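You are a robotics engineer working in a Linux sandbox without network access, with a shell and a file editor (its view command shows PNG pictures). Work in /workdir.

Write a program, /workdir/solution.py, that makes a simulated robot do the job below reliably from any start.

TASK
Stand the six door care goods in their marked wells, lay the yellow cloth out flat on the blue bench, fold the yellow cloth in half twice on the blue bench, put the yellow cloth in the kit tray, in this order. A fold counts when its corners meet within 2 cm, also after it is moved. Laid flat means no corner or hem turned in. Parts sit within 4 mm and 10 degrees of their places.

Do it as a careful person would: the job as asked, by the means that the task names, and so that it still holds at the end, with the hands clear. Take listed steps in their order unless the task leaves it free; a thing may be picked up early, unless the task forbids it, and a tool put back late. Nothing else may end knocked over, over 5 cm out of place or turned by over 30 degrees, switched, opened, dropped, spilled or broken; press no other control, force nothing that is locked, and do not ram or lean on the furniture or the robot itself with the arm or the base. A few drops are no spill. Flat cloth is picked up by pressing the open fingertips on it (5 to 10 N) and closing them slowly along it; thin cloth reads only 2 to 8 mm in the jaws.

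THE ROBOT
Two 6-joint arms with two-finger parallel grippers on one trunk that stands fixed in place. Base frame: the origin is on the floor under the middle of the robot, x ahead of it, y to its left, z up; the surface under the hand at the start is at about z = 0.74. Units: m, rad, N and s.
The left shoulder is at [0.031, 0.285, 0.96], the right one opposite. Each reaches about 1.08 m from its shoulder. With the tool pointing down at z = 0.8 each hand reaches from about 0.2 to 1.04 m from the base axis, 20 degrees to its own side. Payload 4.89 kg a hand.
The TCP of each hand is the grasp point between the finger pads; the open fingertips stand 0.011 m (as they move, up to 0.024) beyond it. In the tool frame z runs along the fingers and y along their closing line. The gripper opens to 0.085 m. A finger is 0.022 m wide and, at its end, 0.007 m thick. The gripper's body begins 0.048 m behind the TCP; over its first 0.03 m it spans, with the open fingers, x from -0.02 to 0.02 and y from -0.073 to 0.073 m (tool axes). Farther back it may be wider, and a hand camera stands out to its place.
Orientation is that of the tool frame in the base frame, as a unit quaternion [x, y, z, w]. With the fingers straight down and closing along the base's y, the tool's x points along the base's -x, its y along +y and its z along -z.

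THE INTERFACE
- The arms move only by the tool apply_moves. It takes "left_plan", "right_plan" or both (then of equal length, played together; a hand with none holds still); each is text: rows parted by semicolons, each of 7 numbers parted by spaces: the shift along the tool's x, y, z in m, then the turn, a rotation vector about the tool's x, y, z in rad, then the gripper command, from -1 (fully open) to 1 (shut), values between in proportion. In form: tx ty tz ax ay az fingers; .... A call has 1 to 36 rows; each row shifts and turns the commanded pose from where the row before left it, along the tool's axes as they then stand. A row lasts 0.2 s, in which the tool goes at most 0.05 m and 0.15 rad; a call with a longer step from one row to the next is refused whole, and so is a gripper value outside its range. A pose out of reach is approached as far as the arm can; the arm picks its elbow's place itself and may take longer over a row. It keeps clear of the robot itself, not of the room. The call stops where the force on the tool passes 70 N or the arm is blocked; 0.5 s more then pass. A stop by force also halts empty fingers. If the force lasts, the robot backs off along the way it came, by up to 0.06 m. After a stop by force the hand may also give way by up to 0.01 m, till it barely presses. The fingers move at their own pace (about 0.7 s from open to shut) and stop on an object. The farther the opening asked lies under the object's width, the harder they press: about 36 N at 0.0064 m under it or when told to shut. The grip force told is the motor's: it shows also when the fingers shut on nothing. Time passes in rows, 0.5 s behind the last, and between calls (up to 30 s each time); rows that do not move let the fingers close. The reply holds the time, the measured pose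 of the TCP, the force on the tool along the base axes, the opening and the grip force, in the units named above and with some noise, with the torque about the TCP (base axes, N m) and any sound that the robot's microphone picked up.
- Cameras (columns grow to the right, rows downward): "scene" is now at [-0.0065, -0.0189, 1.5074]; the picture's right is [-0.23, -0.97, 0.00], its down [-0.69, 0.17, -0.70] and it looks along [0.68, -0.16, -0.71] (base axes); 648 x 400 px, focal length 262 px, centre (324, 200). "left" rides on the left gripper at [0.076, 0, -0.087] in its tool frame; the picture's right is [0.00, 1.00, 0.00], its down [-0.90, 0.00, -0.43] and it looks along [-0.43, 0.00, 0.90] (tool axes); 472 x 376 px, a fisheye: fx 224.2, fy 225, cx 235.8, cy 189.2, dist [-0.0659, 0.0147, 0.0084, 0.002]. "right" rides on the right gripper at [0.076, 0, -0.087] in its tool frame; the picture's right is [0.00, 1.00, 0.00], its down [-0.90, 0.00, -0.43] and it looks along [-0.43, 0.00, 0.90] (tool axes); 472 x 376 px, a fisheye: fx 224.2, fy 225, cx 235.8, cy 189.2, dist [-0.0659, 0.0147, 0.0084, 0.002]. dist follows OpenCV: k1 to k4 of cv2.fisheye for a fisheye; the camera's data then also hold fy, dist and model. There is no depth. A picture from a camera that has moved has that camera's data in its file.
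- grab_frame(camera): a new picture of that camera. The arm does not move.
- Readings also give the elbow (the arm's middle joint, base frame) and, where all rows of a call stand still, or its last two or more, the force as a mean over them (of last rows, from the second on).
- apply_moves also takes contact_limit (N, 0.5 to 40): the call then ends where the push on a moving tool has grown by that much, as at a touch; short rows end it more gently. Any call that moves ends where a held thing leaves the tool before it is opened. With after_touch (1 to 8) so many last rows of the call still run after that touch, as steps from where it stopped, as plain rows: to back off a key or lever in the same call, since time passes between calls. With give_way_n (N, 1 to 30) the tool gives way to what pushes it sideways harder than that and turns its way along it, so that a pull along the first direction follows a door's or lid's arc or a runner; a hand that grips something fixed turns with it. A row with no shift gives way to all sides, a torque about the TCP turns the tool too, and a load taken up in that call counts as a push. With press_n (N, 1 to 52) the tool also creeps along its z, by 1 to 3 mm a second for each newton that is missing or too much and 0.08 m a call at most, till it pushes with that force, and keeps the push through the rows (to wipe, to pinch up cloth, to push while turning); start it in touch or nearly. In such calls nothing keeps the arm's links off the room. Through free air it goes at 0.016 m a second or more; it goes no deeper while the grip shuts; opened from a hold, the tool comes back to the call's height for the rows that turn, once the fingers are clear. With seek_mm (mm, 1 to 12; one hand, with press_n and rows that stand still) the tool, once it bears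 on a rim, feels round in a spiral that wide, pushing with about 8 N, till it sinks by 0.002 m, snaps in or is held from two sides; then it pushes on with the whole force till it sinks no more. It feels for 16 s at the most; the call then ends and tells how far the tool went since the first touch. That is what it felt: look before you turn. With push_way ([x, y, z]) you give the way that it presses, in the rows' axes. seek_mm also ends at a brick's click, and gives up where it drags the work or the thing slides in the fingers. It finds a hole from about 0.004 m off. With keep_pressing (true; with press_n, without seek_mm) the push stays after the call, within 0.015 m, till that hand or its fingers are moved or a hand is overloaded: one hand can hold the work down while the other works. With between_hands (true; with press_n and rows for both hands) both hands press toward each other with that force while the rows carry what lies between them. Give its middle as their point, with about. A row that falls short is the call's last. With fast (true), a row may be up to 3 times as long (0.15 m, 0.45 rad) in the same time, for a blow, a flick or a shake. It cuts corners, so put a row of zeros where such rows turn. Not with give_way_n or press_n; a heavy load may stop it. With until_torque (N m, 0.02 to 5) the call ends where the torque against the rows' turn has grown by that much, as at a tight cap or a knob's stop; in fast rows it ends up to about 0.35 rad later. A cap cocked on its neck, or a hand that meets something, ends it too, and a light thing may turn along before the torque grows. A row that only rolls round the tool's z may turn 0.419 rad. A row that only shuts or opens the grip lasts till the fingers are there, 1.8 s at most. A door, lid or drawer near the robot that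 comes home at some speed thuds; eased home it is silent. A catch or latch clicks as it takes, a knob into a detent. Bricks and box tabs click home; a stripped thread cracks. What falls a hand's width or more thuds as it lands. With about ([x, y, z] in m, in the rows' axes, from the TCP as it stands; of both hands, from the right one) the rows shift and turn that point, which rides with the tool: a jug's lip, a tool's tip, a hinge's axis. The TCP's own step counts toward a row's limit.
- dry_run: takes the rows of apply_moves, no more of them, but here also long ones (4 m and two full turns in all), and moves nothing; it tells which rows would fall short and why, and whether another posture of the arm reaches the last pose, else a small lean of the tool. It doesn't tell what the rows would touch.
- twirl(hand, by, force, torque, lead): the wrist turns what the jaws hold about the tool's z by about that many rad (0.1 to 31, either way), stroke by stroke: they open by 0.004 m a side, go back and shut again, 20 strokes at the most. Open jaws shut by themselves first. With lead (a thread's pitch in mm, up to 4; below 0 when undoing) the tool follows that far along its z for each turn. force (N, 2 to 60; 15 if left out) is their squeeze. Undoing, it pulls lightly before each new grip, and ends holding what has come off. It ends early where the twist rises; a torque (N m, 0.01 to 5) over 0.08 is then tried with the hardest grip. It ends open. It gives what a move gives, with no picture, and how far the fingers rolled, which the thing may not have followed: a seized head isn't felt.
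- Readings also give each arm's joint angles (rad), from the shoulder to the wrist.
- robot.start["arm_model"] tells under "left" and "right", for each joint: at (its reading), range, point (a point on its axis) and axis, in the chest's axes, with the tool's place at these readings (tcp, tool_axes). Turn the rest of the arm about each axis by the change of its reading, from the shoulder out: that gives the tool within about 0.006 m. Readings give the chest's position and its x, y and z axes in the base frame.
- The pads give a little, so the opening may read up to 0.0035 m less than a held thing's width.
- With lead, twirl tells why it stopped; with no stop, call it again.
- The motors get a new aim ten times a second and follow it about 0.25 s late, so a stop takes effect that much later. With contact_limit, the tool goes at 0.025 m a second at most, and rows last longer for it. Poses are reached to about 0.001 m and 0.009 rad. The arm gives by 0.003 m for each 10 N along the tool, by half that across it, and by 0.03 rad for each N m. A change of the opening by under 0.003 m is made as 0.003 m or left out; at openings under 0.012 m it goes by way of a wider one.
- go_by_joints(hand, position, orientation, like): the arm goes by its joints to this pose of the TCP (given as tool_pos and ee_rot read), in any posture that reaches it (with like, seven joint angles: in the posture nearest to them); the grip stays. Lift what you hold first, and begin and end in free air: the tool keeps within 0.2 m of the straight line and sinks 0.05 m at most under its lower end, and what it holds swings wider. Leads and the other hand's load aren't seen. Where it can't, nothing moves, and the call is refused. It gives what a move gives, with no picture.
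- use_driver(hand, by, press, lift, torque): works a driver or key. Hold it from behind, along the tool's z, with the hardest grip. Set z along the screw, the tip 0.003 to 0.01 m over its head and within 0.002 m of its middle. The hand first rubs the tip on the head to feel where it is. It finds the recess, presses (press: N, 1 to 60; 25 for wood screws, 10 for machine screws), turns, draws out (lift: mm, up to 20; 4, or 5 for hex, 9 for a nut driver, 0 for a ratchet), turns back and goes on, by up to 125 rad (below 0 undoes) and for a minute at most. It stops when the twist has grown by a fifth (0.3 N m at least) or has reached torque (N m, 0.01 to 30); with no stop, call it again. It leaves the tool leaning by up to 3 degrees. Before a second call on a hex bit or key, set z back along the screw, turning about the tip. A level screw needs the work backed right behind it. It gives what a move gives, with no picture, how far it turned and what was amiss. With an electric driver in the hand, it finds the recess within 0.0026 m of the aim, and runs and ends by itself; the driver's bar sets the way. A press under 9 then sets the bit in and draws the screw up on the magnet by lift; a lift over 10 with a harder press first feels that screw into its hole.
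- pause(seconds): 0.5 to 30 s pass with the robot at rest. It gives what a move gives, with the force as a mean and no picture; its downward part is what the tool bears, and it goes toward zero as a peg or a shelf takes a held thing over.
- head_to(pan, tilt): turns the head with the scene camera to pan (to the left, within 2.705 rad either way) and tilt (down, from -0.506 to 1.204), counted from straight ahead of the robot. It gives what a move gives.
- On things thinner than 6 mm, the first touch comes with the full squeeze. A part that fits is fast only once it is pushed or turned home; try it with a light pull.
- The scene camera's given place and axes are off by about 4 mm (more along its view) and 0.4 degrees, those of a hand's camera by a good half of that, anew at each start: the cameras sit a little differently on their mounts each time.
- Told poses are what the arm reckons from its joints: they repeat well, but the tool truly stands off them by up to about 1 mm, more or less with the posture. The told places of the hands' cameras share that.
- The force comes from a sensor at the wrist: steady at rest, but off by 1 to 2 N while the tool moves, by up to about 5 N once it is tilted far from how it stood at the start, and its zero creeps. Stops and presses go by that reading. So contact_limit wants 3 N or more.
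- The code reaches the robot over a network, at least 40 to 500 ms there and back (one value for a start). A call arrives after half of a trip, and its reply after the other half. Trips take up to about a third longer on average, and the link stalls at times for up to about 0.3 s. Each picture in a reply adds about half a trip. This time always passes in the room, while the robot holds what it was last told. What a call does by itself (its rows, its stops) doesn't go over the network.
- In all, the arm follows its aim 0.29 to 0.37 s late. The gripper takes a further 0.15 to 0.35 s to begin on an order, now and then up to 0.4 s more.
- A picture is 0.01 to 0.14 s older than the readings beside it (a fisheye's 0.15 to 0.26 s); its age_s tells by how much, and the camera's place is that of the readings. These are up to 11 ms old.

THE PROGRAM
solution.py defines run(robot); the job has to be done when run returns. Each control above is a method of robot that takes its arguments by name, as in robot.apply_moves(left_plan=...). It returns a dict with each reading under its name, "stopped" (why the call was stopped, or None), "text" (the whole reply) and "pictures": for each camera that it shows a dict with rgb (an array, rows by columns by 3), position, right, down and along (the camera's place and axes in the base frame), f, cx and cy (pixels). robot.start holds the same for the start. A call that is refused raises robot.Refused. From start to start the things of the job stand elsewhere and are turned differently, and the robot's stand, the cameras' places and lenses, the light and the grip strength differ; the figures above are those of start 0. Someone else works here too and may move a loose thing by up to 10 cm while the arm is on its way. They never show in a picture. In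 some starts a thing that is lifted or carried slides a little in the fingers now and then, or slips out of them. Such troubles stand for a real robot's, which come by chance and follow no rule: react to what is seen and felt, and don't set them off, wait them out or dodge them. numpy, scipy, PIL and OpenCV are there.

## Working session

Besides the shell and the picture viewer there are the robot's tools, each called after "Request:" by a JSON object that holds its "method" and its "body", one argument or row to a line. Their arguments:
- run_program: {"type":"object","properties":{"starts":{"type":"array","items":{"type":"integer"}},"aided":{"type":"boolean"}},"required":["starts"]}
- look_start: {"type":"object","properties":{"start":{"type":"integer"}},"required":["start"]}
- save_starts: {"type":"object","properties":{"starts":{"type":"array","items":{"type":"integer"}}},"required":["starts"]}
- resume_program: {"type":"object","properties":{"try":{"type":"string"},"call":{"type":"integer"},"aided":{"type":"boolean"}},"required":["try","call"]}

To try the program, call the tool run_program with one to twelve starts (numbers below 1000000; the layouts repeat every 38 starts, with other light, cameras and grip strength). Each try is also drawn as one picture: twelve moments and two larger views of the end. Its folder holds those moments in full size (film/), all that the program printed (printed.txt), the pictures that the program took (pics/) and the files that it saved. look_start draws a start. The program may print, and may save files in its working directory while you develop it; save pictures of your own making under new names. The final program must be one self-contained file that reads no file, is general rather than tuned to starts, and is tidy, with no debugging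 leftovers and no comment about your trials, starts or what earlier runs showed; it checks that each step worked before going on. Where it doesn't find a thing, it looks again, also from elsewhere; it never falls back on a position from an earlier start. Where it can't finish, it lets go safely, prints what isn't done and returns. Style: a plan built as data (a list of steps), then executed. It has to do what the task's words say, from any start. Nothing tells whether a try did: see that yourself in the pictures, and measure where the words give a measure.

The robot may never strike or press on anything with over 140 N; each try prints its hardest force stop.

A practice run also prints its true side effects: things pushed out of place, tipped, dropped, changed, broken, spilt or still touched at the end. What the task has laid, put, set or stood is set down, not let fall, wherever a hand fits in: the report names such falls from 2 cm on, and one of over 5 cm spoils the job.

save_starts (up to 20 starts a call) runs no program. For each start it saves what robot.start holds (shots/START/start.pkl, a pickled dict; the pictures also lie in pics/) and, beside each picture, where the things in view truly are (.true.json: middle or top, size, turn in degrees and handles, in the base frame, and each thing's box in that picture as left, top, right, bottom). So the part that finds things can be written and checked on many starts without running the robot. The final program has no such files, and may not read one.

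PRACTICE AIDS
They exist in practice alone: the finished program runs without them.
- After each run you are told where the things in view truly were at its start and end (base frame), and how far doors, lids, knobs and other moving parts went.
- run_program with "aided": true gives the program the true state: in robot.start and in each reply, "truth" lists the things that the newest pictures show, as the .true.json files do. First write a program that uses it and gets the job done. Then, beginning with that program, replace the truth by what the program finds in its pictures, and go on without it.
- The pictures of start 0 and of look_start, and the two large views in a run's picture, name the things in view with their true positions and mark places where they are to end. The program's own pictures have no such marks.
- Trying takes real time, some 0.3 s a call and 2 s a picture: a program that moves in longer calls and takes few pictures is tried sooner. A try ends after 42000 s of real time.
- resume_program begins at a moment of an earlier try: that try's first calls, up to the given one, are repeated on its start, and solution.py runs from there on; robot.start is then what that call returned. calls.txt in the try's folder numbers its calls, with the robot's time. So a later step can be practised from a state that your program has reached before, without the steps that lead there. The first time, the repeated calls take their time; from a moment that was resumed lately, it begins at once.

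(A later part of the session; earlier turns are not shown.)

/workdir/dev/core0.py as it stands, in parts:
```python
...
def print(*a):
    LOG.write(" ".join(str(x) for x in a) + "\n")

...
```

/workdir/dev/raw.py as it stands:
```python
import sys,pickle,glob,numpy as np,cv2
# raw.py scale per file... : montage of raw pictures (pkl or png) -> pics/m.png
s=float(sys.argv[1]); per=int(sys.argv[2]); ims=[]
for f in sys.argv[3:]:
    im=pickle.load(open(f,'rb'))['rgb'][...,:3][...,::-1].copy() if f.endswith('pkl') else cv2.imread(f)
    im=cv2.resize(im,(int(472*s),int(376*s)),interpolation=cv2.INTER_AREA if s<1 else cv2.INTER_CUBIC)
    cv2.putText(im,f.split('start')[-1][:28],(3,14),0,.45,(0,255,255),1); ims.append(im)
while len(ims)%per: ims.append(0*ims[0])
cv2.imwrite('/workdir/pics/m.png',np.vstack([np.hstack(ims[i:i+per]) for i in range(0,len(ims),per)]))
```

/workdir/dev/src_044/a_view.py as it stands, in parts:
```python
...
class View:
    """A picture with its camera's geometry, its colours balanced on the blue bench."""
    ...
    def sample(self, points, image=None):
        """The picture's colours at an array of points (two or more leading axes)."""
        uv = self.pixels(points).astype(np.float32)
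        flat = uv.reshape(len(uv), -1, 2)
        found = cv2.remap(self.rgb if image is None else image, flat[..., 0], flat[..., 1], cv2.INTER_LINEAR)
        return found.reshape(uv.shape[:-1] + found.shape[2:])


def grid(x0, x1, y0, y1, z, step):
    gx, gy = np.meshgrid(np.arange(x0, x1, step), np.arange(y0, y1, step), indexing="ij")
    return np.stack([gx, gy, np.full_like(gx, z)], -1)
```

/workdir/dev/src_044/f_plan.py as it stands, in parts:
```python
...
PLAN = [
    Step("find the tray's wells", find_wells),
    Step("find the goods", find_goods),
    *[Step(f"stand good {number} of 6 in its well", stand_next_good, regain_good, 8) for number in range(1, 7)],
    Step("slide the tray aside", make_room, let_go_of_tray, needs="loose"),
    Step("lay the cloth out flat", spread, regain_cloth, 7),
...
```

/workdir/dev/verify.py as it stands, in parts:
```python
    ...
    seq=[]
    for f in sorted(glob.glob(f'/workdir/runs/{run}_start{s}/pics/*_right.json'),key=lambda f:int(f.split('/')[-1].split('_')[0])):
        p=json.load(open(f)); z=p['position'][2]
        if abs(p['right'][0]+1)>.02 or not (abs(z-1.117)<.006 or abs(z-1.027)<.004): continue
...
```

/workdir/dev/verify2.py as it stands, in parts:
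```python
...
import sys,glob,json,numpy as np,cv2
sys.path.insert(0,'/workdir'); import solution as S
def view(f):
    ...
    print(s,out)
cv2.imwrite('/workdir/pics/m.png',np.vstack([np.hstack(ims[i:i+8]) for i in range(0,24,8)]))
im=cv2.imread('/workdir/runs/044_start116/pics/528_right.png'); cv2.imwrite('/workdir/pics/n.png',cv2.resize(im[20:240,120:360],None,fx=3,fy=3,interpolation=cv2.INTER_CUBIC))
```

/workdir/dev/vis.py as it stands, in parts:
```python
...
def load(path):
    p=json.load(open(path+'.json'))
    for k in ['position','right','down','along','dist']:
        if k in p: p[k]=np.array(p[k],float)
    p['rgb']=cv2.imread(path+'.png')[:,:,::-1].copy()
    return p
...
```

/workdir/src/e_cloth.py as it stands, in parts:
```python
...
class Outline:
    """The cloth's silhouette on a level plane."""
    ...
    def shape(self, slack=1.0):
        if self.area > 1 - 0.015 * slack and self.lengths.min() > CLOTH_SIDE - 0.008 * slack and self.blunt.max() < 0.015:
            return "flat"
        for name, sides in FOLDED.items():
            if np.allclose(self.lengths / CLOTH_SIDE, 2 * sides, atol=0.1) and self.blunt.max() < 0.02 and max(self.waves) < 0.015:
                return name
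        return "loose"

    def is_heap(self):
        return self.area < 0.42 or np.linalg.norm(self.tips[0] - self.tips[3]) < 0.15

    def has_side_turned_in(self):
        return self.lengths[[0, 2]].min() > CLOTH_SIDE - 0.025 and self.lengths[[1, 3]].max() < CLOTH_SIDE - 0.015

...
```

Request:
{"method": "run_program", "body": {
  "starts": [124,125,126,127,128,129,130,131,132,133,135,137]
}}

```text
start 124: the program ran to its end; ended at 1492 s after 751 calls; force stops 0; side effects: none; picture: runs/045_start124/film.png
truly, at the start (base frame, m): white wax stick middle [0.806, 0.316, 0.767], turned 145.0 degrees; beige wax stick middle [0.769, 0.24, 0.767], turned -91.0 degrees; red wax stick middle [0.794, 0.161, 0.767], turned -28.0 degrees; brown wax stick middle [0.762, 0.352, 0.767], turned 165.0 degrees; door oil bottle middle [0.703, 0.178, 0.78], turned -31.0 degrees; green wax tin middle [0.731, 0.411, 0.757], turned 13.0 degrees; yellow cloth middle [0.808, -0.048, 0.755], its own corners [[0.723, 0.003, 0.741], [0.705, -0.078, 0.751], [0.885, -0.07, 0.741], [0.923, 0.024, 0.741]], 31% lying open; blue bench top [0.84, -0.08, 0.74], turned -90.0 degrees; kit tray top [0.762, -0.33, 0.746], turned -90.0 degrees; care kit leaflet middle [0.987, 0.3, 0.873], turned -90.0 degrees; kit tray middle [0.795, -0.33, 0.755], turned -90.0 degrees
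truly, at the end (base frame, m): white wax stick middle [0.899, -0.335, 0.773], turned 148.0 degrees; beige wax stick middle [0.899, -0.366, 0.773], turned -90.0 degrees; red wax stick middle [0.899, -0.397, 0.773], turned -25.0 degrees; brown wax stick middle [0.899, -0.428, 0.773], turned 168.0 degrees; door oil bottle middle [0.899, -0.465, 0.786], turned -25.0 degrees; green wax tin middle [0.9, -0.512, 0.763], turned 13.0 degrees; yellow cloth middle [0.679, 0.013, 0.739], its own corners [[0.881, 0.035, 0.752], [0.658, -0.05, 0.764], [0.567, 0.059, 0.639], [0.593, 0.034, 0.741]], 35% lying open; blue bench top [0.84, -0.08, 0.74], turned -90.0 degrees; kit tray top [0.761, -0.43, 0.746], turned -90.0 degrees; care kit leaflet middle [0.987, 0.3, 0.873], turned -90.0 degrees
stand good 6 of 6 in its well: the green wax tin is not in the jaws
lay the cloth out flat: the cloth does not lie flat yet
lay the cloth out flat: the cloth does not lie flat yet
lay the cloth out flat: the cloth does not lie flat yet
lay the cloth out flat: a hand has missed the cloth or a layer of it
lay the cloth out flat: the cloth does not lie flat yet
a corner of the cloth is not flat yet
lay the cloth out flat: the cloth does not lie flat yet
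lay the cloth out flat: stopped in row 8 (right hand): the held thing left the tool; the commanded pose is now the measured one
Not done: lay the cloth out flat; fold the cloth in half; turn the cloth lengthwise; fold the cloth in half again; slide the tray back; put the cloth in the tray

start 125: the program ran to its end; ended at 1088 s after 489 calls; force stops 0; side effects: none; picture: runs/045_start125/film.png
truly, at the start (base frame, m): white wax stick middle [0.66, 0.121, 0.767], turned -135.0 degrees; beige wax stick middle [0.697, 0.197, 0.767], turned -128.0 degrees; red wax stick middle [0.792, 0.43, 0.767], turned 72.0 degrees; brown wax stick middle [0.838, 0.355, 0.767], turned -16.0 degrees; door oil bottle middle [0.659, 0.425, 0.78], turned -109.0 degrees; green wax tin middle [0.783, 0.369, 0.757], turned -44.0 degrees; yellow cloth middle [0.788, -0.048, 0.756], its own corners [[0.709, -0.005, 0.741], [0.685, -0.076, 0.748], [0.878, -0.073, 0.741], [0.882, 0.028, 0.741]], 31% lying open; blue bench top [0.84, -0.08, 0.74], turned -90.0 degrees; kit tray top [0.762, -0.33, 0.746], turned -90.0 degrees; kit tray middle [0.795, -0.33, 0.755], turned -90.0 degrees; care kit leaflet middle [0.987, 0.3, 0.873], turned -90.0 degrees
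truly, at the end (base frame, m): white wax stick middle [0.902, -0.235, 0.773], turned -135.0 degrees; beige wax stick middle [0.9, -0.266, 0.773], turned -128.0 degrees; red wax stick middle [0.902, -0.297, 0.773], turned 72.0 degrees; brown wax stick middle [0.9, -0.328, 0.773], turned -11.0 degrees; door oil bottle middle [0.9, -0.366, 0.786], turned -115.0 degrees; green wax tin middle [0.899, -0.412, 0.763], turned -45.0 degrees; yellow cloth middle [0.755, -0.331, 0.749], its own corners [[0.69, -0.405, 0.749], [0.685, -0.4, 0.749], [0.687, -0.403, 0.747], [0.691, -0.408, 0.75]], 27% lying open; blue bench top [0.84, -0.08, 0.74], turned -90.0 degrees; kit tray top [0.762, -0.329, 0.746], turned -90.0 degrees; kit tray middle [0.795, -0.329, 0.755], turned -90.0 degrees; care kit leaflet middle [0.987, 0.3, 0.873], turned -90.0 degrees
stand good 3 of 6 in its well: stopped in row 31 (right hand): the held thing left the tool; the commanded pose is now the measured one
stand good 4 of 6 in its well: stopped in row 3 (left hand): the held thing left the tool; the commanded pose is now the measured one

start 126: the program ran to its end; ended at 980 s after 525 calls; force stops 0; side effects: none; picture: runs/045_start126/film.png
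truly, at the start (base frame, m): white wax stick middle [0.757, 0.428, 0.767], turned -10.0 degrees; beige wax stick middle [0.708, 0.171, 0.767], turned 99.0 degrees; red wax stick middle [0.846, 0.145, 0.767], turned -57.0 degrees; brown wax stick middle [0.829, 0.437, 0.767], turned -154.0 degrees; door oil bottle middle [0.848, 0.196, 0.78], turned -13.0 degrees; green wax tin middle [0.711, 0.279, 0.757], turned -48.0 degrees; yellow cloth middle [0.838, -0.073, 0.755], its own corners [[0.781, -0.031, 0.741], [0.746, -0.087, 0.75], [0.926, -0.107, 0.741], [0.862, 0.013, 0.741]], 27% lying open; blue bench top [0.84, -0.08, 0.74], turned -90.0 degrees; kit tray top [0.762, -0.33, 0.746], turned -90.0 degrees; kit tray middle [0.795, -0.33, 0.755], turned -90.0 degrees
truly, at the end (base frame, m): white wax stick middle [0.903, -0.236, 0.773], turned -13.0 degrees; beige wax stick middle [0.903, -0.267, 0.773], turned 96.0 degrees; red wax stick middle [0.903, -0.298, 0.773], turned -57.0 degrees; brown wax stick middle [0.903, -0.329, 0.773], turned -151.0 degrees; door oil bottle middle [0.903, -0.366, 0.786], turned -12.0 degrees; green wax tin middle [0.9, -0.413, 0.763], turned -45.0 degrees; yellow cloth middle [0.756, -0.327, 0.749], its own corners [[0.689, -0.399, 0.748], [0.683, -0.396, 0.747], [0.685, -0.4, 0.747], [0.689, -0.396, 0.754]], 27% lying open; blue bench top [0.84, -0.08, 0.74], turned -90.0 degrees; kit tray top [0.763, -0.328, 0.746], turned -90.0 degrees; kit tray middle [0.796, -0.328, 0.755], turned -90.0 degrees; care kit leaflet middle [0.987, 0.3, 0.873], turned -90.0 degrees
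stand good 2 of 6 in its well: stopped in row 31 (right hand): the held thing left the tool; the commanded pose is now the measured one
stand good 2 of 6 in its well: stopped in row 7 (right hand): the held thing left the tool; the commanded pose is now the measured one
a corner of the cloth is not flat yet
lay the cloth out flat: the cloth does not lie flat yet

start 127: the program ran to its end; ended at 963 s after 459 calls; force stops 0; side effects: none; picture: runs/045_start127/film.png
truly, at the start (base frame, m): white wax stick middle [0.761, 0.402, 0.767], turned 139.0 degrees; beige wax stick middle [0.81, 0.428, 0.767], turned 87.0 degrees; red wax stick middle [0.682, 0.432, 0.767], turned 37.0 degrees; brown wax stick middle [0.777, 0.187, 0.767], turned -73.0 degrees; door oil bottle middle [0.68, 0.171, 0.78], turned -125.0 degrees; green wax tin middle [0.81, 0.283, 0.757], turned -81.0 degrees; yellow cloth middle [0.832, -0.074, 0.758], its own corners [[0.752, -0.033, 0.741], [0.743, -0.12, 0.75], [0.918, -0.076, 0.741], [0.824, -0.001, 0.741]], 26% lying open; blue bench top [0.84, -0.08, 0.74], turned -90.0 degrees; kit tray top [0.762, -0.33, 0.746], turned -90.0 degrees; kit tray middle [0.795, -0.33, 0.755], turned -90.0 degrees; care kit leaflet middle [0.988, 0.305, 0.873], turned -89.0 degrees
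truly, at the end (base frame, m): white wax stick middle [0.903, -0.236, 0.773], turned 138.0 degrees; beige wax stick middle [0.902, -0.267, 0.773], turned 88.0 degrees; red wax stick middle [0.902, -0.298, 0.773], turned 39.0 degrees; brown wax stick middle [0.902, -0.329, 0.773], turned -72.0 degrees; door oil bottle middle [0.902, -0.366, 0.786], turned -122.0 degrees; green wax tin middle [0.9, -0.414, 0.763], turned -81.0 degrees; yellow cloth middle [0.757, -0.331, 0.749], its own corners [[0.686, -0.402, 0.749], [0.685, -0.397, 0.747], [0.685, -0.399, 0.747], [0.686, -0.401, 0.748]], 26% lying open; blue bench top [0.84, -0.08, 0.74], turned -90.0 degrees; kit tray top [0.762, -0.329, 0.746], turned -90.0 degrees; kit tray middle [0.795, -0.329, 0.755], turned -90.0 degrees; care kit leaflet middle [0.988, 0.305, 0.873], turned -89.0 degrees
stand good 3 of 6 in its well: the green wax tin is not in the jaws

start 128: the program ran to its end; ended at 941 s after 515 calls; force stops 0; side effects: none; picture: runs/045_start128/film.png
truly, at the start (base frame, m): white wax stick middle [0.734, 0.343, 0.767], turned 137.0 degrees; beige wax stick middle [0.632, 0.123, 0.767], turned -149.0 degrees; red wax stick middle [0.858, 0.394, 0.767], turned -150.0 degrees; brown wax stick middle [0.67, 0.282, 0.767], turned 32.0 degrees; door oil bottle middle [0.739, 0.265, 0.78], turned 9.0 degrees; green wax tin middle [0.74, 0.439, 0.757], turned 16.0 degrees; yellow cloth middle [0.779, -0.078, 0.758], its own corners [[0.709, -0.018, 0.741], [0.684, -0.1, 0.754], [0.861, -0.094, 0.741], [0.807, 0.012, 0.741]], 25% lying open; blue bench top [0.84, -0.08, 0.74], turned -90.0 degrees; kit tray top [0.762, -0.33, 0.746], turned -90.0 degrees
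truly, at the end (base frame, m): white wax stick middle [0.902, -0.238, 0.773], turned 133.0 degrees; beige wax stick middle [0.902, -0.269, 0.773], turned -150.0 degrees; red wax stick middle [0.902, -0.3, 0.773], turned -159.0 degrees; brown wax stick middle [0.902, -0.331, 0.773], turned 26.0 degrees; door oil bottle middle [0.902, -0.368, 0.786], turned 8.0 degrees; green wax tin middle [0.899, -0.416, 0.763], turned 9.0 degrees; yellow cloth middle [0.757, -0.33, 0.749], its own corners [[0.689, -0.404, 0.749], [0.691, -0.399, 0.75], [0.688, -0.402, 0.747], [0.686, -0.398, 0.748]], 26% lying open; blue bench top [0.84, -0.08, 0.74], turned -90.0 degrees; kit tray top [0.762, -0.331, 0.746], turned -90.0 degrees; kit tray middle [0.795, -0.331, 0.755], turned -90.0 degrees; care kit leaflet middle [0.987, 0.3, 0.873], turned -90.0 degrees
stand good 1 of 6 in its well: stopped in row 11 (right hand): the held thing left the tool; the commanded pose is now the measured one
stand good 2 of 6 in its well: the brown wax stick has left the jaws
stand good 2 of 6 in its well: stopped in row 3 (right hand): the held thing left the tool; the commanded pose is now the measured one
lay the cloth out flat: the cloth does not lie flat yet

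start 129: the program ran to its end; ended at 883 s after 486 calls; force stops 0; side effects: none; picture: runs/045_start129/film.png
truly, at the start (base frame, m): white wax stick middle [0.781, 0.293, 0.767], turned -174.0 degrees; beige wax stick middle [0.783, 0.2, 0.767], turned 16.0 degrees; red wax stick middle [0.837, 0.458, 0.767], turned -28.0 degrees; brown wax stick middle [0.858, 0.241, 0.767], turned -33.0 degrees; door oil bottle middle [0.768, 0.089, 0.78], turned -169.0 degrees; green wax tin middle [0.731, 0.392, 0.757], turned 10.0 degrees; yellow cloth middle [0.825, -0.052, 0.756], its own corners [[0.743, -0.012, 0.741], [0.721, -0.067, 0.751], [0.909, -0.068, 0.741], [0.894, 0.037, 0.741]], 30% lying open; blue bench top [0.84, -0.08, 0.74], turned -90.0 degrees; kit tray top [0.762, -0.33, 0.746], turned -90.0 degrees; care kit leaflet middle [0.987, 0.3, 0.873], turned -90.0 degrees; kit tray middle [0.795, -0.33, 0.755], turned -90.0 degrees
truly, at the end (base frame, m): white wax stick middle [0.9, -0.237, 0.773], turned -176.0 degrees; beige wax stick middle [0.9, -0.268, 0.773], turned 15.0 degrees; red wax stick middle [0.9, -0.299, 0.773], turned -25.0 degrees; brown wax stick middle [0.9, -0.33, 0.773], turned -25.0 degrees; door oil bottle middle [0.9, -0.367, 0.786], turned -174.0 degrees; green wax tin middle [0.897, -0.415, 0.763], turned 8.0 degrees; yellow cloth middle [0.755, -0.332, 0.749], its own corners [[0.684, -0.404, 0.748], [0.685, -0.401, 0.747], [0.685, -0.399, 0.753], [0.684, -0.4, 0.748]], 25% lying open; blue bench top [0.84, -0.08, 0.74], turned -90.0 degrees; kit tray top [0.76, -0.33, 0.746], turned -90.0 degrees; kit tray middle [0.793, -0.33, 0.755], turned -90.0 degrees; care kit leaflet middle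 [0.987, 0.3, 0.873], turned -90.0 degrees
lay the cloth out flat: the cloth does not lie flat yet

start 130: the program ran to its end; ended at 930 s after 520 calls; force stops 0; side effects: none; picture: runs/045_start130/film.png
truly, at the start (base frame, m): white wax stick middle [0.664, 0.343, 0.767], turned -47.0 degrees; beige wax stick middle [0.708, 0.249, 0.767], turned 68.0 degrees; red wax stick middle [0.838, 0.191, 0.767], turned 94.0 degrees; brown wax stick middle [0.778, 0.343, 0.767], turned 52.0 degrees; door oil bottle middle [0.775, 0.113, 0.78], turned 47.0 degrees; green wax tin middle [0.796, 0.287, 0.757], turned -140.0 degrees; yellow cloth middle [0.788, -0.059, 0.757], its own corners [[0.7, -0.024, 0.741], [0.696, -0.1, 0.749], [0.872, -0.07, 0.741], [0.806, 0.038, 0.741]], 28% lying open; blue bench top [0.84, -0.08, 0.74], turned -90.0 degrees; kit tray top [0.762, -0.33, 0.746], turned -90.0 degrees; kit tray middle [0.795, -0.33, 0.755], turned -90.0 degrees; care kit leaflet middle [0.984, 0.305, 0.873], turned -91.0 degrees
truly, at the end (base frame, m): white wax stick middle [0.898, -0.236, 0.773], turned -47.0 degrees; beige wax stick middle [0.898, -0.266, 0.773], turned 67.0 degrees; red wax stick middle [0.9, -0.298, 0.773], turned 94.0 degrees; brown wax stick middle [0.898, -0.329, 0.773], turned 52.0 degrees; door oil bottle middle [0.898, -0.366, 0.786], turned 44.0 degrees; green wax tin middle [0.897, -0.413, 0.763], turned -135.0 degrees; yellow cloth middle [0.753, -0.334, 0.749], its own corners [[0.685, -0.403, 0.75], [0.683, -0.405, 0.747], [0.686, -0.405, 0.748], [0.683, -0.402, 0.749]], 27% lying open; blue bench top [0.84, -0.08, 0.74], turned -90.0 degrees; kit tray top [0.76, -0.33, 0.746], turned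 -90.0 degrees; kit tray middle [0.793, -0.33, 0.755], turned -90.0 degrees; care kit leaflet middle [0.984, 0.305, 0.873], turned -91.0 degrees
stand good 1 of 6 in its well: stopped in row 3 (right hand): the held thing left the tool; the commanded pose is now the measured one
stand good 4 of 6 in its well: stopped in row 11 (right hand): the held thing left the tool; the commanded pose is now the measured one
lay the cloth out flat: the cloth does not lie flat yet

start 131: the program ran to its end; ended at 924 s after 447 calls; force stops 0; side effects: none; picture: runs/045_start131/film.png
truly, at the start (base frame, m): white wax stick middle [0.793, 0.205, 0.767], turned -37.0 degrees; beige wax stick middle [0.633, 0.384, 0.767], turned 72.0 degrees; red wax stick middle [0.748, 0.189, 0.767], turned -144.0 degrees; brown wax stick middle [0.734, 0.359, 0.767], turned -66.0 degrees; door oil bottle middle [0.785, 0.278, 0.78], turned 112.0 degrees; green wax tin middle [0.7, 0.053, 0.757], turned 55.0 degrees; yellow cloth middle [0.87, -0.065, 0.758], its own corners [[0.805, 0.006, 0.741], [0.768, -0.054, 0.75], [0.955, -0.117, 0.741], [0.955, 0.01, 0.741]], 28% lying open; blue bench top [0.84, -0.08, 0.74], turned -90.0 degrees; kit tray top [0.762, -0.33, 0.746], turned -90.0 degrees; kit tray middle [0.795, -0.33, 0.755], turned -90.0 degrees
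truly, at the end (base frame, m): white wax stick middle [0.902, -0.237, 0.773], turned -35.0 degrees; beige wax stick middle [0.902, -0.268, 0.773], turned 77.0 degrees; red wax stick middle [0.902, -0.299, 0.773], turned -141.0 degrees; brown wax stick middle [0.902, -0.33, 0.773], turned -66.0 degrees; door oil bottle middle [0.902, -0.367, 0.786], turned 111.0 degrees; green wax tin middle [0.9, -0.414, 0.763], turned 54.0 degrees; yellow cloth middle [0.756, -0.332, 0.749], its own corners [[0.685, -0.402, 0.748], [0.687, -0.403, 0.748], [0.687, -0.404, 0.747], [0.688, -0.403, 0.751]], 25% lying open; blue bench top [0.84, -0.08, 0.74], turned -90.0 degrees; kit tray top [0.762, -0.33, 0.746], turned -90.0 degrees; kit tray middle [0.795, -0.33, 0.755], turned -90.0 degrees; care kit leaflet middle [0.98, 0.292, 0.873], turned -90.0 degrees

start 132: the program ran to its end; ended at 890 s after 458 calls; force stops 0; side effects: none; picture: runs/045_start132/film.png
truly, at the start (base frame, m): white wax stick middle [0.704, 0.334, 0.767], turned -31.0 degrees; beige wax stick middle [0.745, 0.456, 0.767], turned 87.0 degrees; red wax stick middle [0.684, 0.542, 0.767], turned 178.0 degrees; brown wax stick middle [0.825, 0.472, 0.767], turned -79.0 degrees; door oil bottle middle [0.724, 0.177, 0.78], turned 125.0 degrees; green wax tin middle [0.668, 0.418, 0.757], turned 25.0 degrees; yellow cloth middle [0.794, 0.05, 0.758], its own corners [[0.728, 0.094, 0.741], [0.699, 0.028, 0.746], [0.874, 0.035, 0.744], [0.797, 0.111, 0.758]], 29% lying open; blue bench top [0.84, 0.02, 0.74], turned -90.0 degrees; kit tray top [0.762, -0.23, 0.746], turned -90.0 degrees; kit tray middle [0.795, -0.23, 0.755], turned -90.0 degrees
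truly, at the end (base frame, m): white wax stick middle [0.902, -0.137, 0.773], turned -26.0 degrees; beige wax stick middle [0.902, -0.169, 0.773], turned 73.0 degrees; red wax stick middle [0.901, -0.2, 0.773], turned 174.0 degrees; brown wax stick middle [0.901, -0.231, 0.773], turned -79.0 degrees; door oil bottle middle [0.901, -0.268, 0.786], turned 123.0 degrees; green wax tin middle [0.898, -0.315, 0.763], turned 25.0 degrees; yellow cloth middle [0.755, -0.218, 0.749], its own corners [[0.689, -0.291, 0.75], [0.688, -0.289, 0.747], [0.687, -0.291, 0.748], [0.686, -0.292, 0.748]], 26% lying open; blue bench top [0.84, 0.02, 0.74], turned -90.0 degrees; kit tray top [0.761, -0.23, 0.746], turned -90.0 degrees; kit tray middle [0.794, -0.23, 0.755], turned -90.0 degrees
stand good 4 of 6 in its well: stopped in row 13 (left hand): the held thing left the tool; the commanded pose is now the measured one
stand good 6 of 6 in its well: stopped in row 4 (right hand): the held thing left the tool; the commanded pose is now the measured one

start 133: the program ran to its end; ended at 1214 s after 606 calls; force stops 2, the hardest at 70 N; side effects: none; picture: runs/045_start133/film.png
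truly, at the start (base frame, m): white wax stick middle [0.801, 0.109, 0.767], turned -131.0 degrees; beige wax stick middle [0.652, 0.368, 0.767], turned -116.0 degrees; red wax stick middle [0.827, 0.36, 0.767], turned -169.0 degrees; brown wax stick middle [0.703, 0.346, 0.767], turned -142.0 degrees; door oil bottle middle [0.78, 0.43, 0.78], turned 64.0 degrees; green wax tin middle [0.729, 0.213, 0.757], turned -49.0 degrees; yellow cloth middle [0.859, -0.047, 0.756], its own corners [[0.769, -0.003, 0.741], [0.77, -0.076, 0.77], [0.958, -0.081, 0.741], [0.861, 0.039, 0.749]], 29% lying open; blue bench top [0.84, -0.08, 0.74], turned -90.0 degrees; kit tray top [0.762, -0.33, 0.746], turned -90.0 degrees; care kit leaflet middle [0.954, 0.293, 0.873], turned -91.0 degrees; kit tray middle [0.795, -0.33, 0.755], turned -90.0 degrees
truly, at the end (base frame, m): white wax stick middle [0.903, -0.238, 0.773], turned 94.0 degrees; beige wax stick middle [0.903, -0.269, 0.773], turned -114.0 degrees; red wax stick middle [0.903, -0.299, 0.773], turned -168.0 degrees; brown wax stick middle [0.903, -0.331, 0.773], turned -132.0 degrees; door oil bottle middle [0.902, -0.368, 0.786], turned 58.0 degrees; green wax tin middle [0.901, -0.415, 0.763], turned -46.0 degrees; yellow cloth middle [0.756, -0.333, 0.749], its own corners [[0.686, -0.401, 0.751], [0.687, -0.404, 0.747], [0.687, -0.404, 0.748], [0.684, -0.401, 0.748]], 25% lying open; blue bench top [0.84, -0.08, 0.74], turned -90.0 degrees; kit tray top [0.763, -0.33, 0.746], turned -90.0 degrees; kit tray middle [0.796, -0.33, 0.755], turned -90.0 degrees; care kit leaflet middle [0.979, 0.307, 0.873], turned -86.0 degrees
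stand good 2 of 6 in its well: stopped in row 8 (left hand): the held thing left the tool; the commanded pose is now the measured one
stand good 2 of 6 in its well: the white wax stick is not in the jaws
stand good 3 of 6 in its well: stopped in row 15 (right hand): the held thing left the tool; the commanded pose is now the measured one
stand good 4 of 6 in its well: stopped in row 9 (right hand): the held thing left the tool; the commanded pose is now the measured one
stand good 5 of 6 in its well: stopped in row 3 (left hand): the held thing left the tool; the commanded pose is now the measured one
lay the cloth out flat: stopped in row 4 (left hand): the force on the tool passed its limit at 70 N (the readings are from after the stop); the commanded pose is now the measured one
lay the cloth out flat: stopped in row 4 (left hand): the force on the tool passed its limit at 70 N (the readings are from after the stop); the commanded pose is now the measured one

start 135: the program ran to its end; ended at 898 s after 465 calls; force stops 0; side effects: none; picture: runs/045_start135/film.png
truly, at the start (base frame, m): white wax stick middle [0.797, 0.252, 0.767], turned -62.0 degrees; beige wax stick middle [0.763, 0.301, 0.767], turned 130.0 degrees; red wax stick middle [0.709, 0.142, 0.767], turned 124.0 degrees; brown wax stick middle [0.818, 0.4, 0.767], turned -175.0 degrees; door oil bottle middle [0.663, 0.226, 0.78], turned 128.0 degrees; green wax tin middle [0.833, 0.324, 0.757], turned 124.0 degrees; yellow cloth middle [0.898, -0.076, 0.756], its own corners [[0.82, 0.005, 0.741], [0.789, -0.06, 0.75], [0.973, -0.118, 0.741], [0.972, -0.004, 0.747]], 32% lying open; blue bench top [0.84, -0.08, 0.74], turned -90.0 degrees; kit tray top [0.762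, -0.33, 0.746], turned -90.0 degrees; kit tray middle [0.795, -0.33, 0.755], turned -90.0 degrees; care kit leaflet middle [0.991, 0.288, 0.873], turned -91.0 degrees
truly, at the end (base frame, m): white wax stick middle [0.902, -0.236, 0.773], turned -70.0 degrees; beige wax stick middle [0.902, -0.267, 0.773], turned 132.0 degrees; red wax stick middle [0.902, -0.298, 0.773], turned 124.0 degrees; brown wax stick middle [0.901, -0.329, 0.773], turned -168.0 degrees; door oil bottle middle [0.901, -0.366, 0.786], turned 128.0 degrees; green wax tin middle [0.899, -0.413, 0.763], turned 123.0 degrees; yellow cloth middle [0.753, -0.329, 0.749], its own corners [[0.686, -0.405, 0.748], [0.682, -0.395, 0.748], [0.682, -0.4, 0.747], [0.686, -0.403, 0.749]], 27% lying open; blue bench top [0.84, -0.08, 0.74], turned -90.0 degrees; kit tray top [0.761, -0.329, 0.746], turned -90.0 degrees; kit tray middle [0.794, -0.329, 0.755], turned -90.0 degrees; care kit leaflet middle [0.991, 0.288, 0.873], turned -91.0 degrees
a corner of the cloth is not flat yet

start 137: the program ran to its end; ended at 965 s after 502 calls; force stops 0; side effects: none; picture: runs/045_start137/film.png
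truly, at the start (base frame, m): white wax stick middle [0.839, 0.301, 0.767], turned -57.0 degrees; beige wax stick middle [0.692, 0.3, 0.767], turned 96.0 degrees; red wax stick middle [0.688, 0.52, 0.767], turned -93.0 degrees; brown wax stick middle [0.76, 0.567, 0.767], turned -137.0 degrees; door oil bottle middle [0.833, 0.231, 0.78], turned -74.0 degrees; green wax tin middle [0.687, 0.401, 0.757], turned 127.0 degrees; yellow cloth middle [0.798, 0.031, 0.756], its own corners [[0.751, 0.09, 0.741], [0.694, 0.043, 0.753], [0.879, -0.04, 0.741], [0.837, 0.101, 0.748]], 30% lying open; kit tray top [0.762, -0.23, 0.746], turned -90.0 degrees; kit tray middle [0.795, -0.23, 0.755], turned -90.0 degrees
truly, at the end (base frame, m): white wax stick middle [0.9, -0.138, 0.773], turned -54.0 degrees; beige wax stick middle [0.9, -0.169, 0.773], turned 97.0 degrees; red wax stick middle [0.9, -0.2, 0.773], turned -94.0 degrees; brown wax stick middle [0.9, -0.231, 0.773], turned -133.0 degrees; door oil bottle middle [0.9, -0.268, 0.786], turned -70.0 degrees; green wax tin middle [0.898, -0.315, 0.763], turned 132.0 degrees; yellow cloth middle [0.758, -0.222, 0.75], its own corners [[0.69, -0.295, 0.749], [0.772, -0.207, 0.746], [0.687, -0.298, 0.747], [0.688, -0.296, 0.748]], 25% lying open; blue bench top [0.84, 0.02, 0.74], turned -90.0 degrees; kit tray top [0.76, -0.231, 0.746], turned -90.0 degrees; kit tray middle [0.793, -0.231, 0.755], turned -90.0 degrees; care kit leaflet middle [0.972, 0.386, 0.873], turned -90.0 degrees
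a corner of the cloth is not flat yet
a corner of the cloth is not flat yet
lay the cloth out flat: the cloth does not lie flat yet
a corner of the cloth is not flat yet
```

```bash
cd /workdir; cp -r src dev/src_045
export OMP_NUM_THREADS=1; cat > dev/seq.py <<'EOF'
# seq.py RUN START per [from to]: top views of all survey pictures of an unaided run -> pics/m.png
import sys,glob,json,numpy as np,cv2
sys.path.insert(0,'/workdir'); import solution as S
run,s,per=sys.argv[1],sys.argv[2],int(sys.argv[3]); lo,hi=map(int,sys.argv[4:6]) if len(sys.argv)>4 else (0,9999); ims=[]
for f in sorted(glob.glob(f'/workdir/runs/{run}_start{s}/pics/*_right.json'),key=lambda f:int(f.split('/')[-1].split('_')[0])):
    p=json.load(open(f)); z=p['position'][2]; n=int(f.split('/')[-1].split('_')[0])
    if not lo<=n<=hi or abs(p['right'][0]+1)>.02 or not (abs(z-1.117)<.006 or abs(z-1.027)<.004 or abs(z-1.067)<.004): continue
    p['rgb']=cv2.imread(f[:-4]+'png')[...,::-1]; v=S.View(p)
    try: o=S.Outline(v,.742,least=.08)
    except S.Trouble: continue
    im=np.clip(v.sample(S.grid(.55,.97,-.30,.12,.742,.00175)),0,255).astype(np.uint8)[::-1,::-1,::-1][:240,:240].copy()
    kind='heap' if o.is_heap() else 'side' if o.has_side_turned_in() else 'draw'
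    cv2.putText(im,f'{n} {o.shape(1.5)} {o.area:.2f} {kind}',(3,13),0,.45,(255,255,255),1); ims.append(im)
while len(ims)%per: ims.append(0*ims[0])
cv2.imwrite('/workdir/pics/m.png',np.vstack([np.hstack(ims[i:i+per]) for i in range(0,len(ims),per)]))
EOF
python dev/seq.py 045 124 8
```

```text
(no output)
```

View /workdir/pics/m.png

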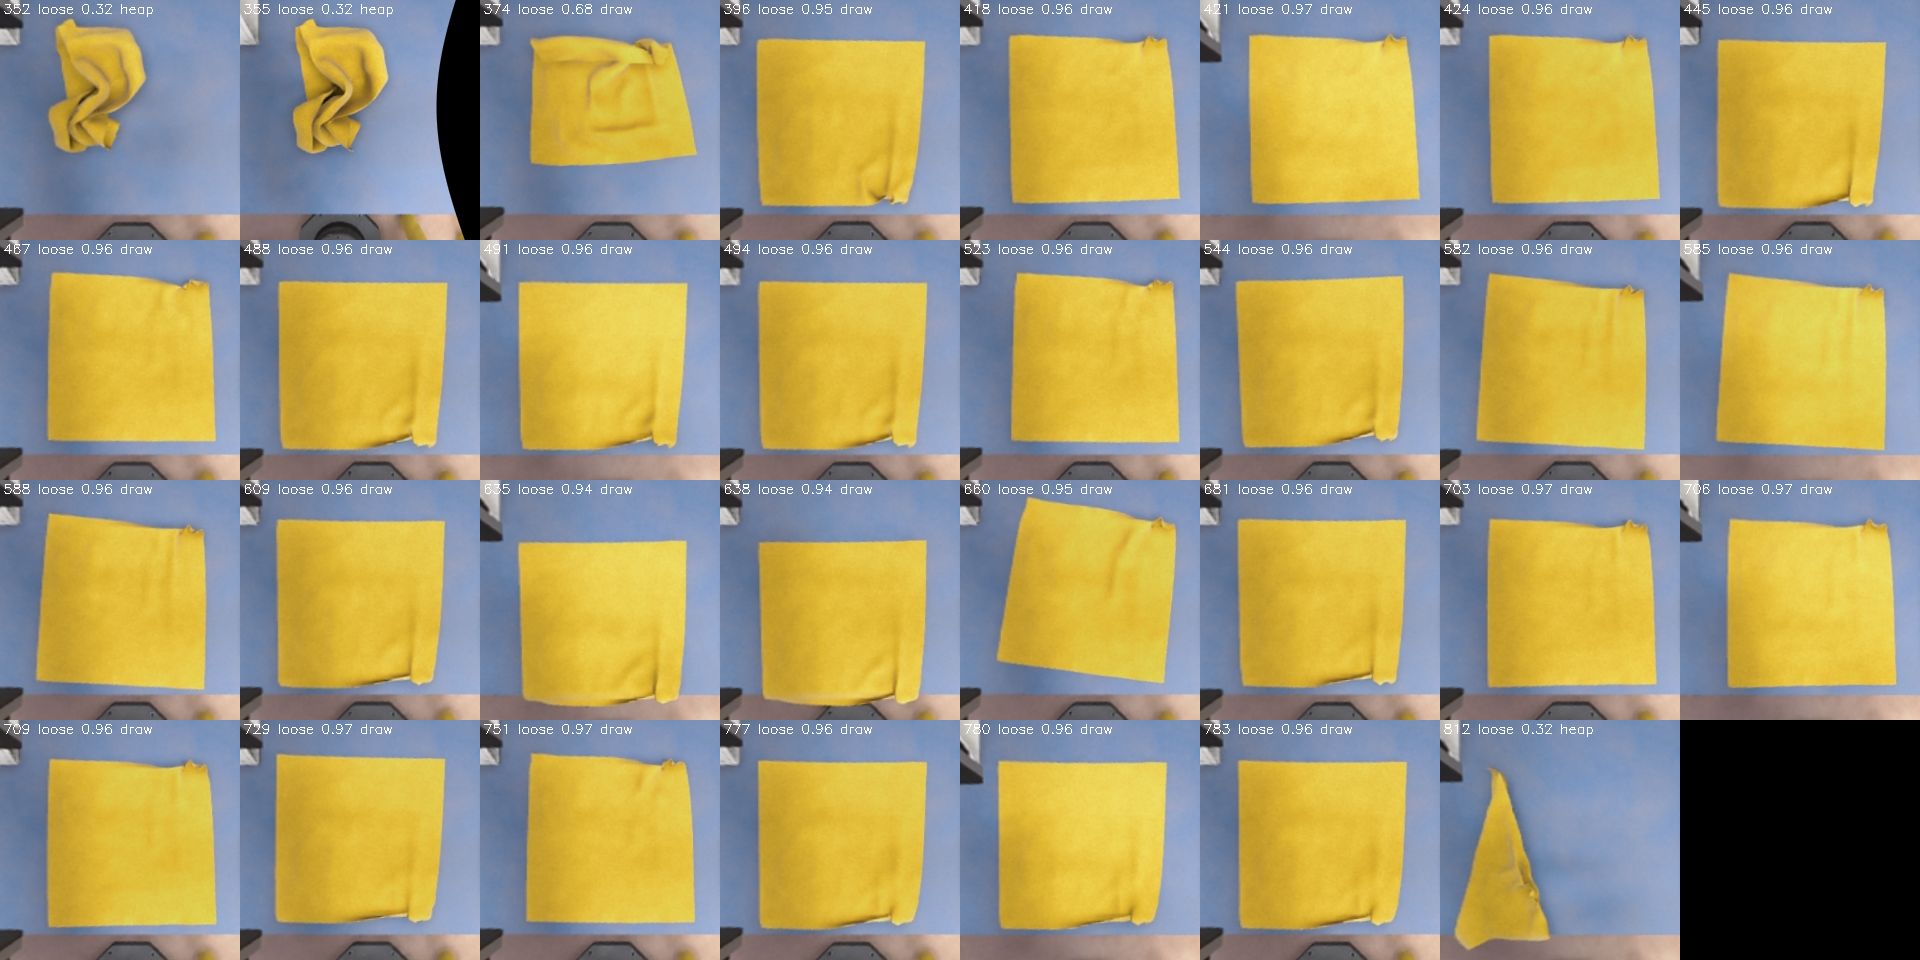

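```bash
cd /workdir; export OMP_NUM_THREADS=1; python dev/seq.py 045 137 8; cp pics/m.png pics/a.png; python dev/seq.py 045 133 8; python -c "
import cv2,numpy as np
cv2.imwrite('/workdir/pics/m.png',np.vstack([cv2.imread('/workdir/pics/a.png'),cv2.imread('/workdir/pics/m.png')]))"
```

```text
(no output)
```

View /workdir/pics/m.png

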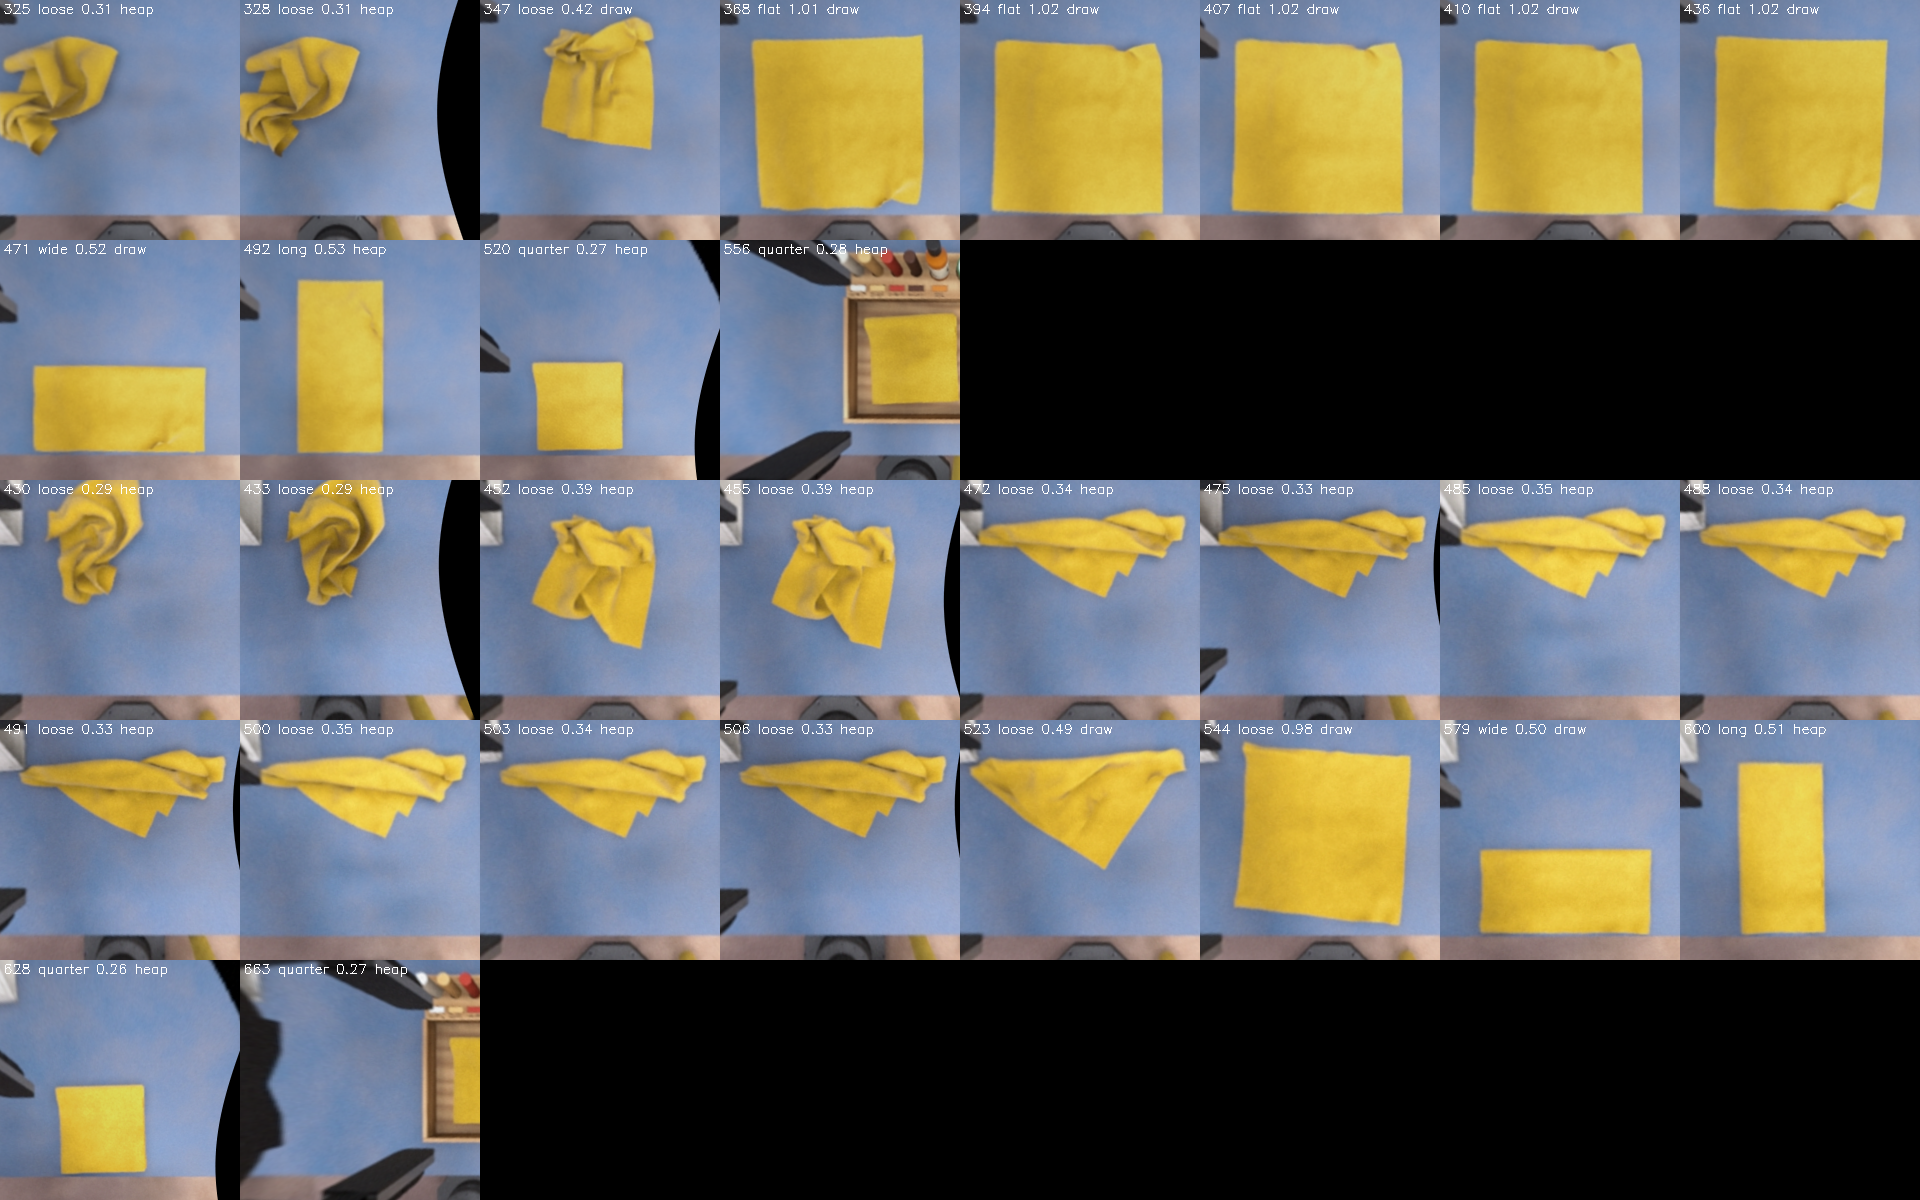

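```bash
cd /workdir; export OMP_NUM_THREADS=1
ls runs/045_start137/pics | grep png | tail -12 | tr '\n' ' '; f=$(ls runs/045_start137/pics/*.png | awk -F/ '{split($NF,a,"_"); if (a[1]>492 && a[1]<=520) print}'); python dev/raw.py 1.0 4 $f runs/045_start137/pics/556_right.png; python - <<'EOF'
import json,glob
out=[]
for s in range(38):
    th={}
    for f in glob.glob(f'/workdir/shots/{s}/**/*.true.json',recursive=True):
        d=json.load(open(f)); d=d if isinstance(d,list) else d.get('things',d)
        for t in d: th[t['name']]=t
    g=[t['centre'] for n,t in th.items() if any(k in n for k in('stick','bottle','tin'))]
    out.append((s,round(min(c[1] for c in g),2)))
print([o for o in out if o[1]>=.13])
EOF
```

```text
439_left.png 441_right.png 460_left.png 462_right.png 471_right.png 492_right.png 509_left.png 511_right.png 520_right.png 524_right.png 533_right.png 556_right.png [(2, 0.17), (4, 0.27), (5, 0.21), (6, 0.14), (8, 0.16), (10, 0.16), (12, 0.14), (13, 0.17), (18, 0.18), (21, 0.14), (23, 0.23), (26, 0.13), (27, 0.15), (28, 0.16), (29, 0.14), (30, 0.13), (31, 0.14), (34, 0.2), (36, 0.23), (37, 0.14)]
```

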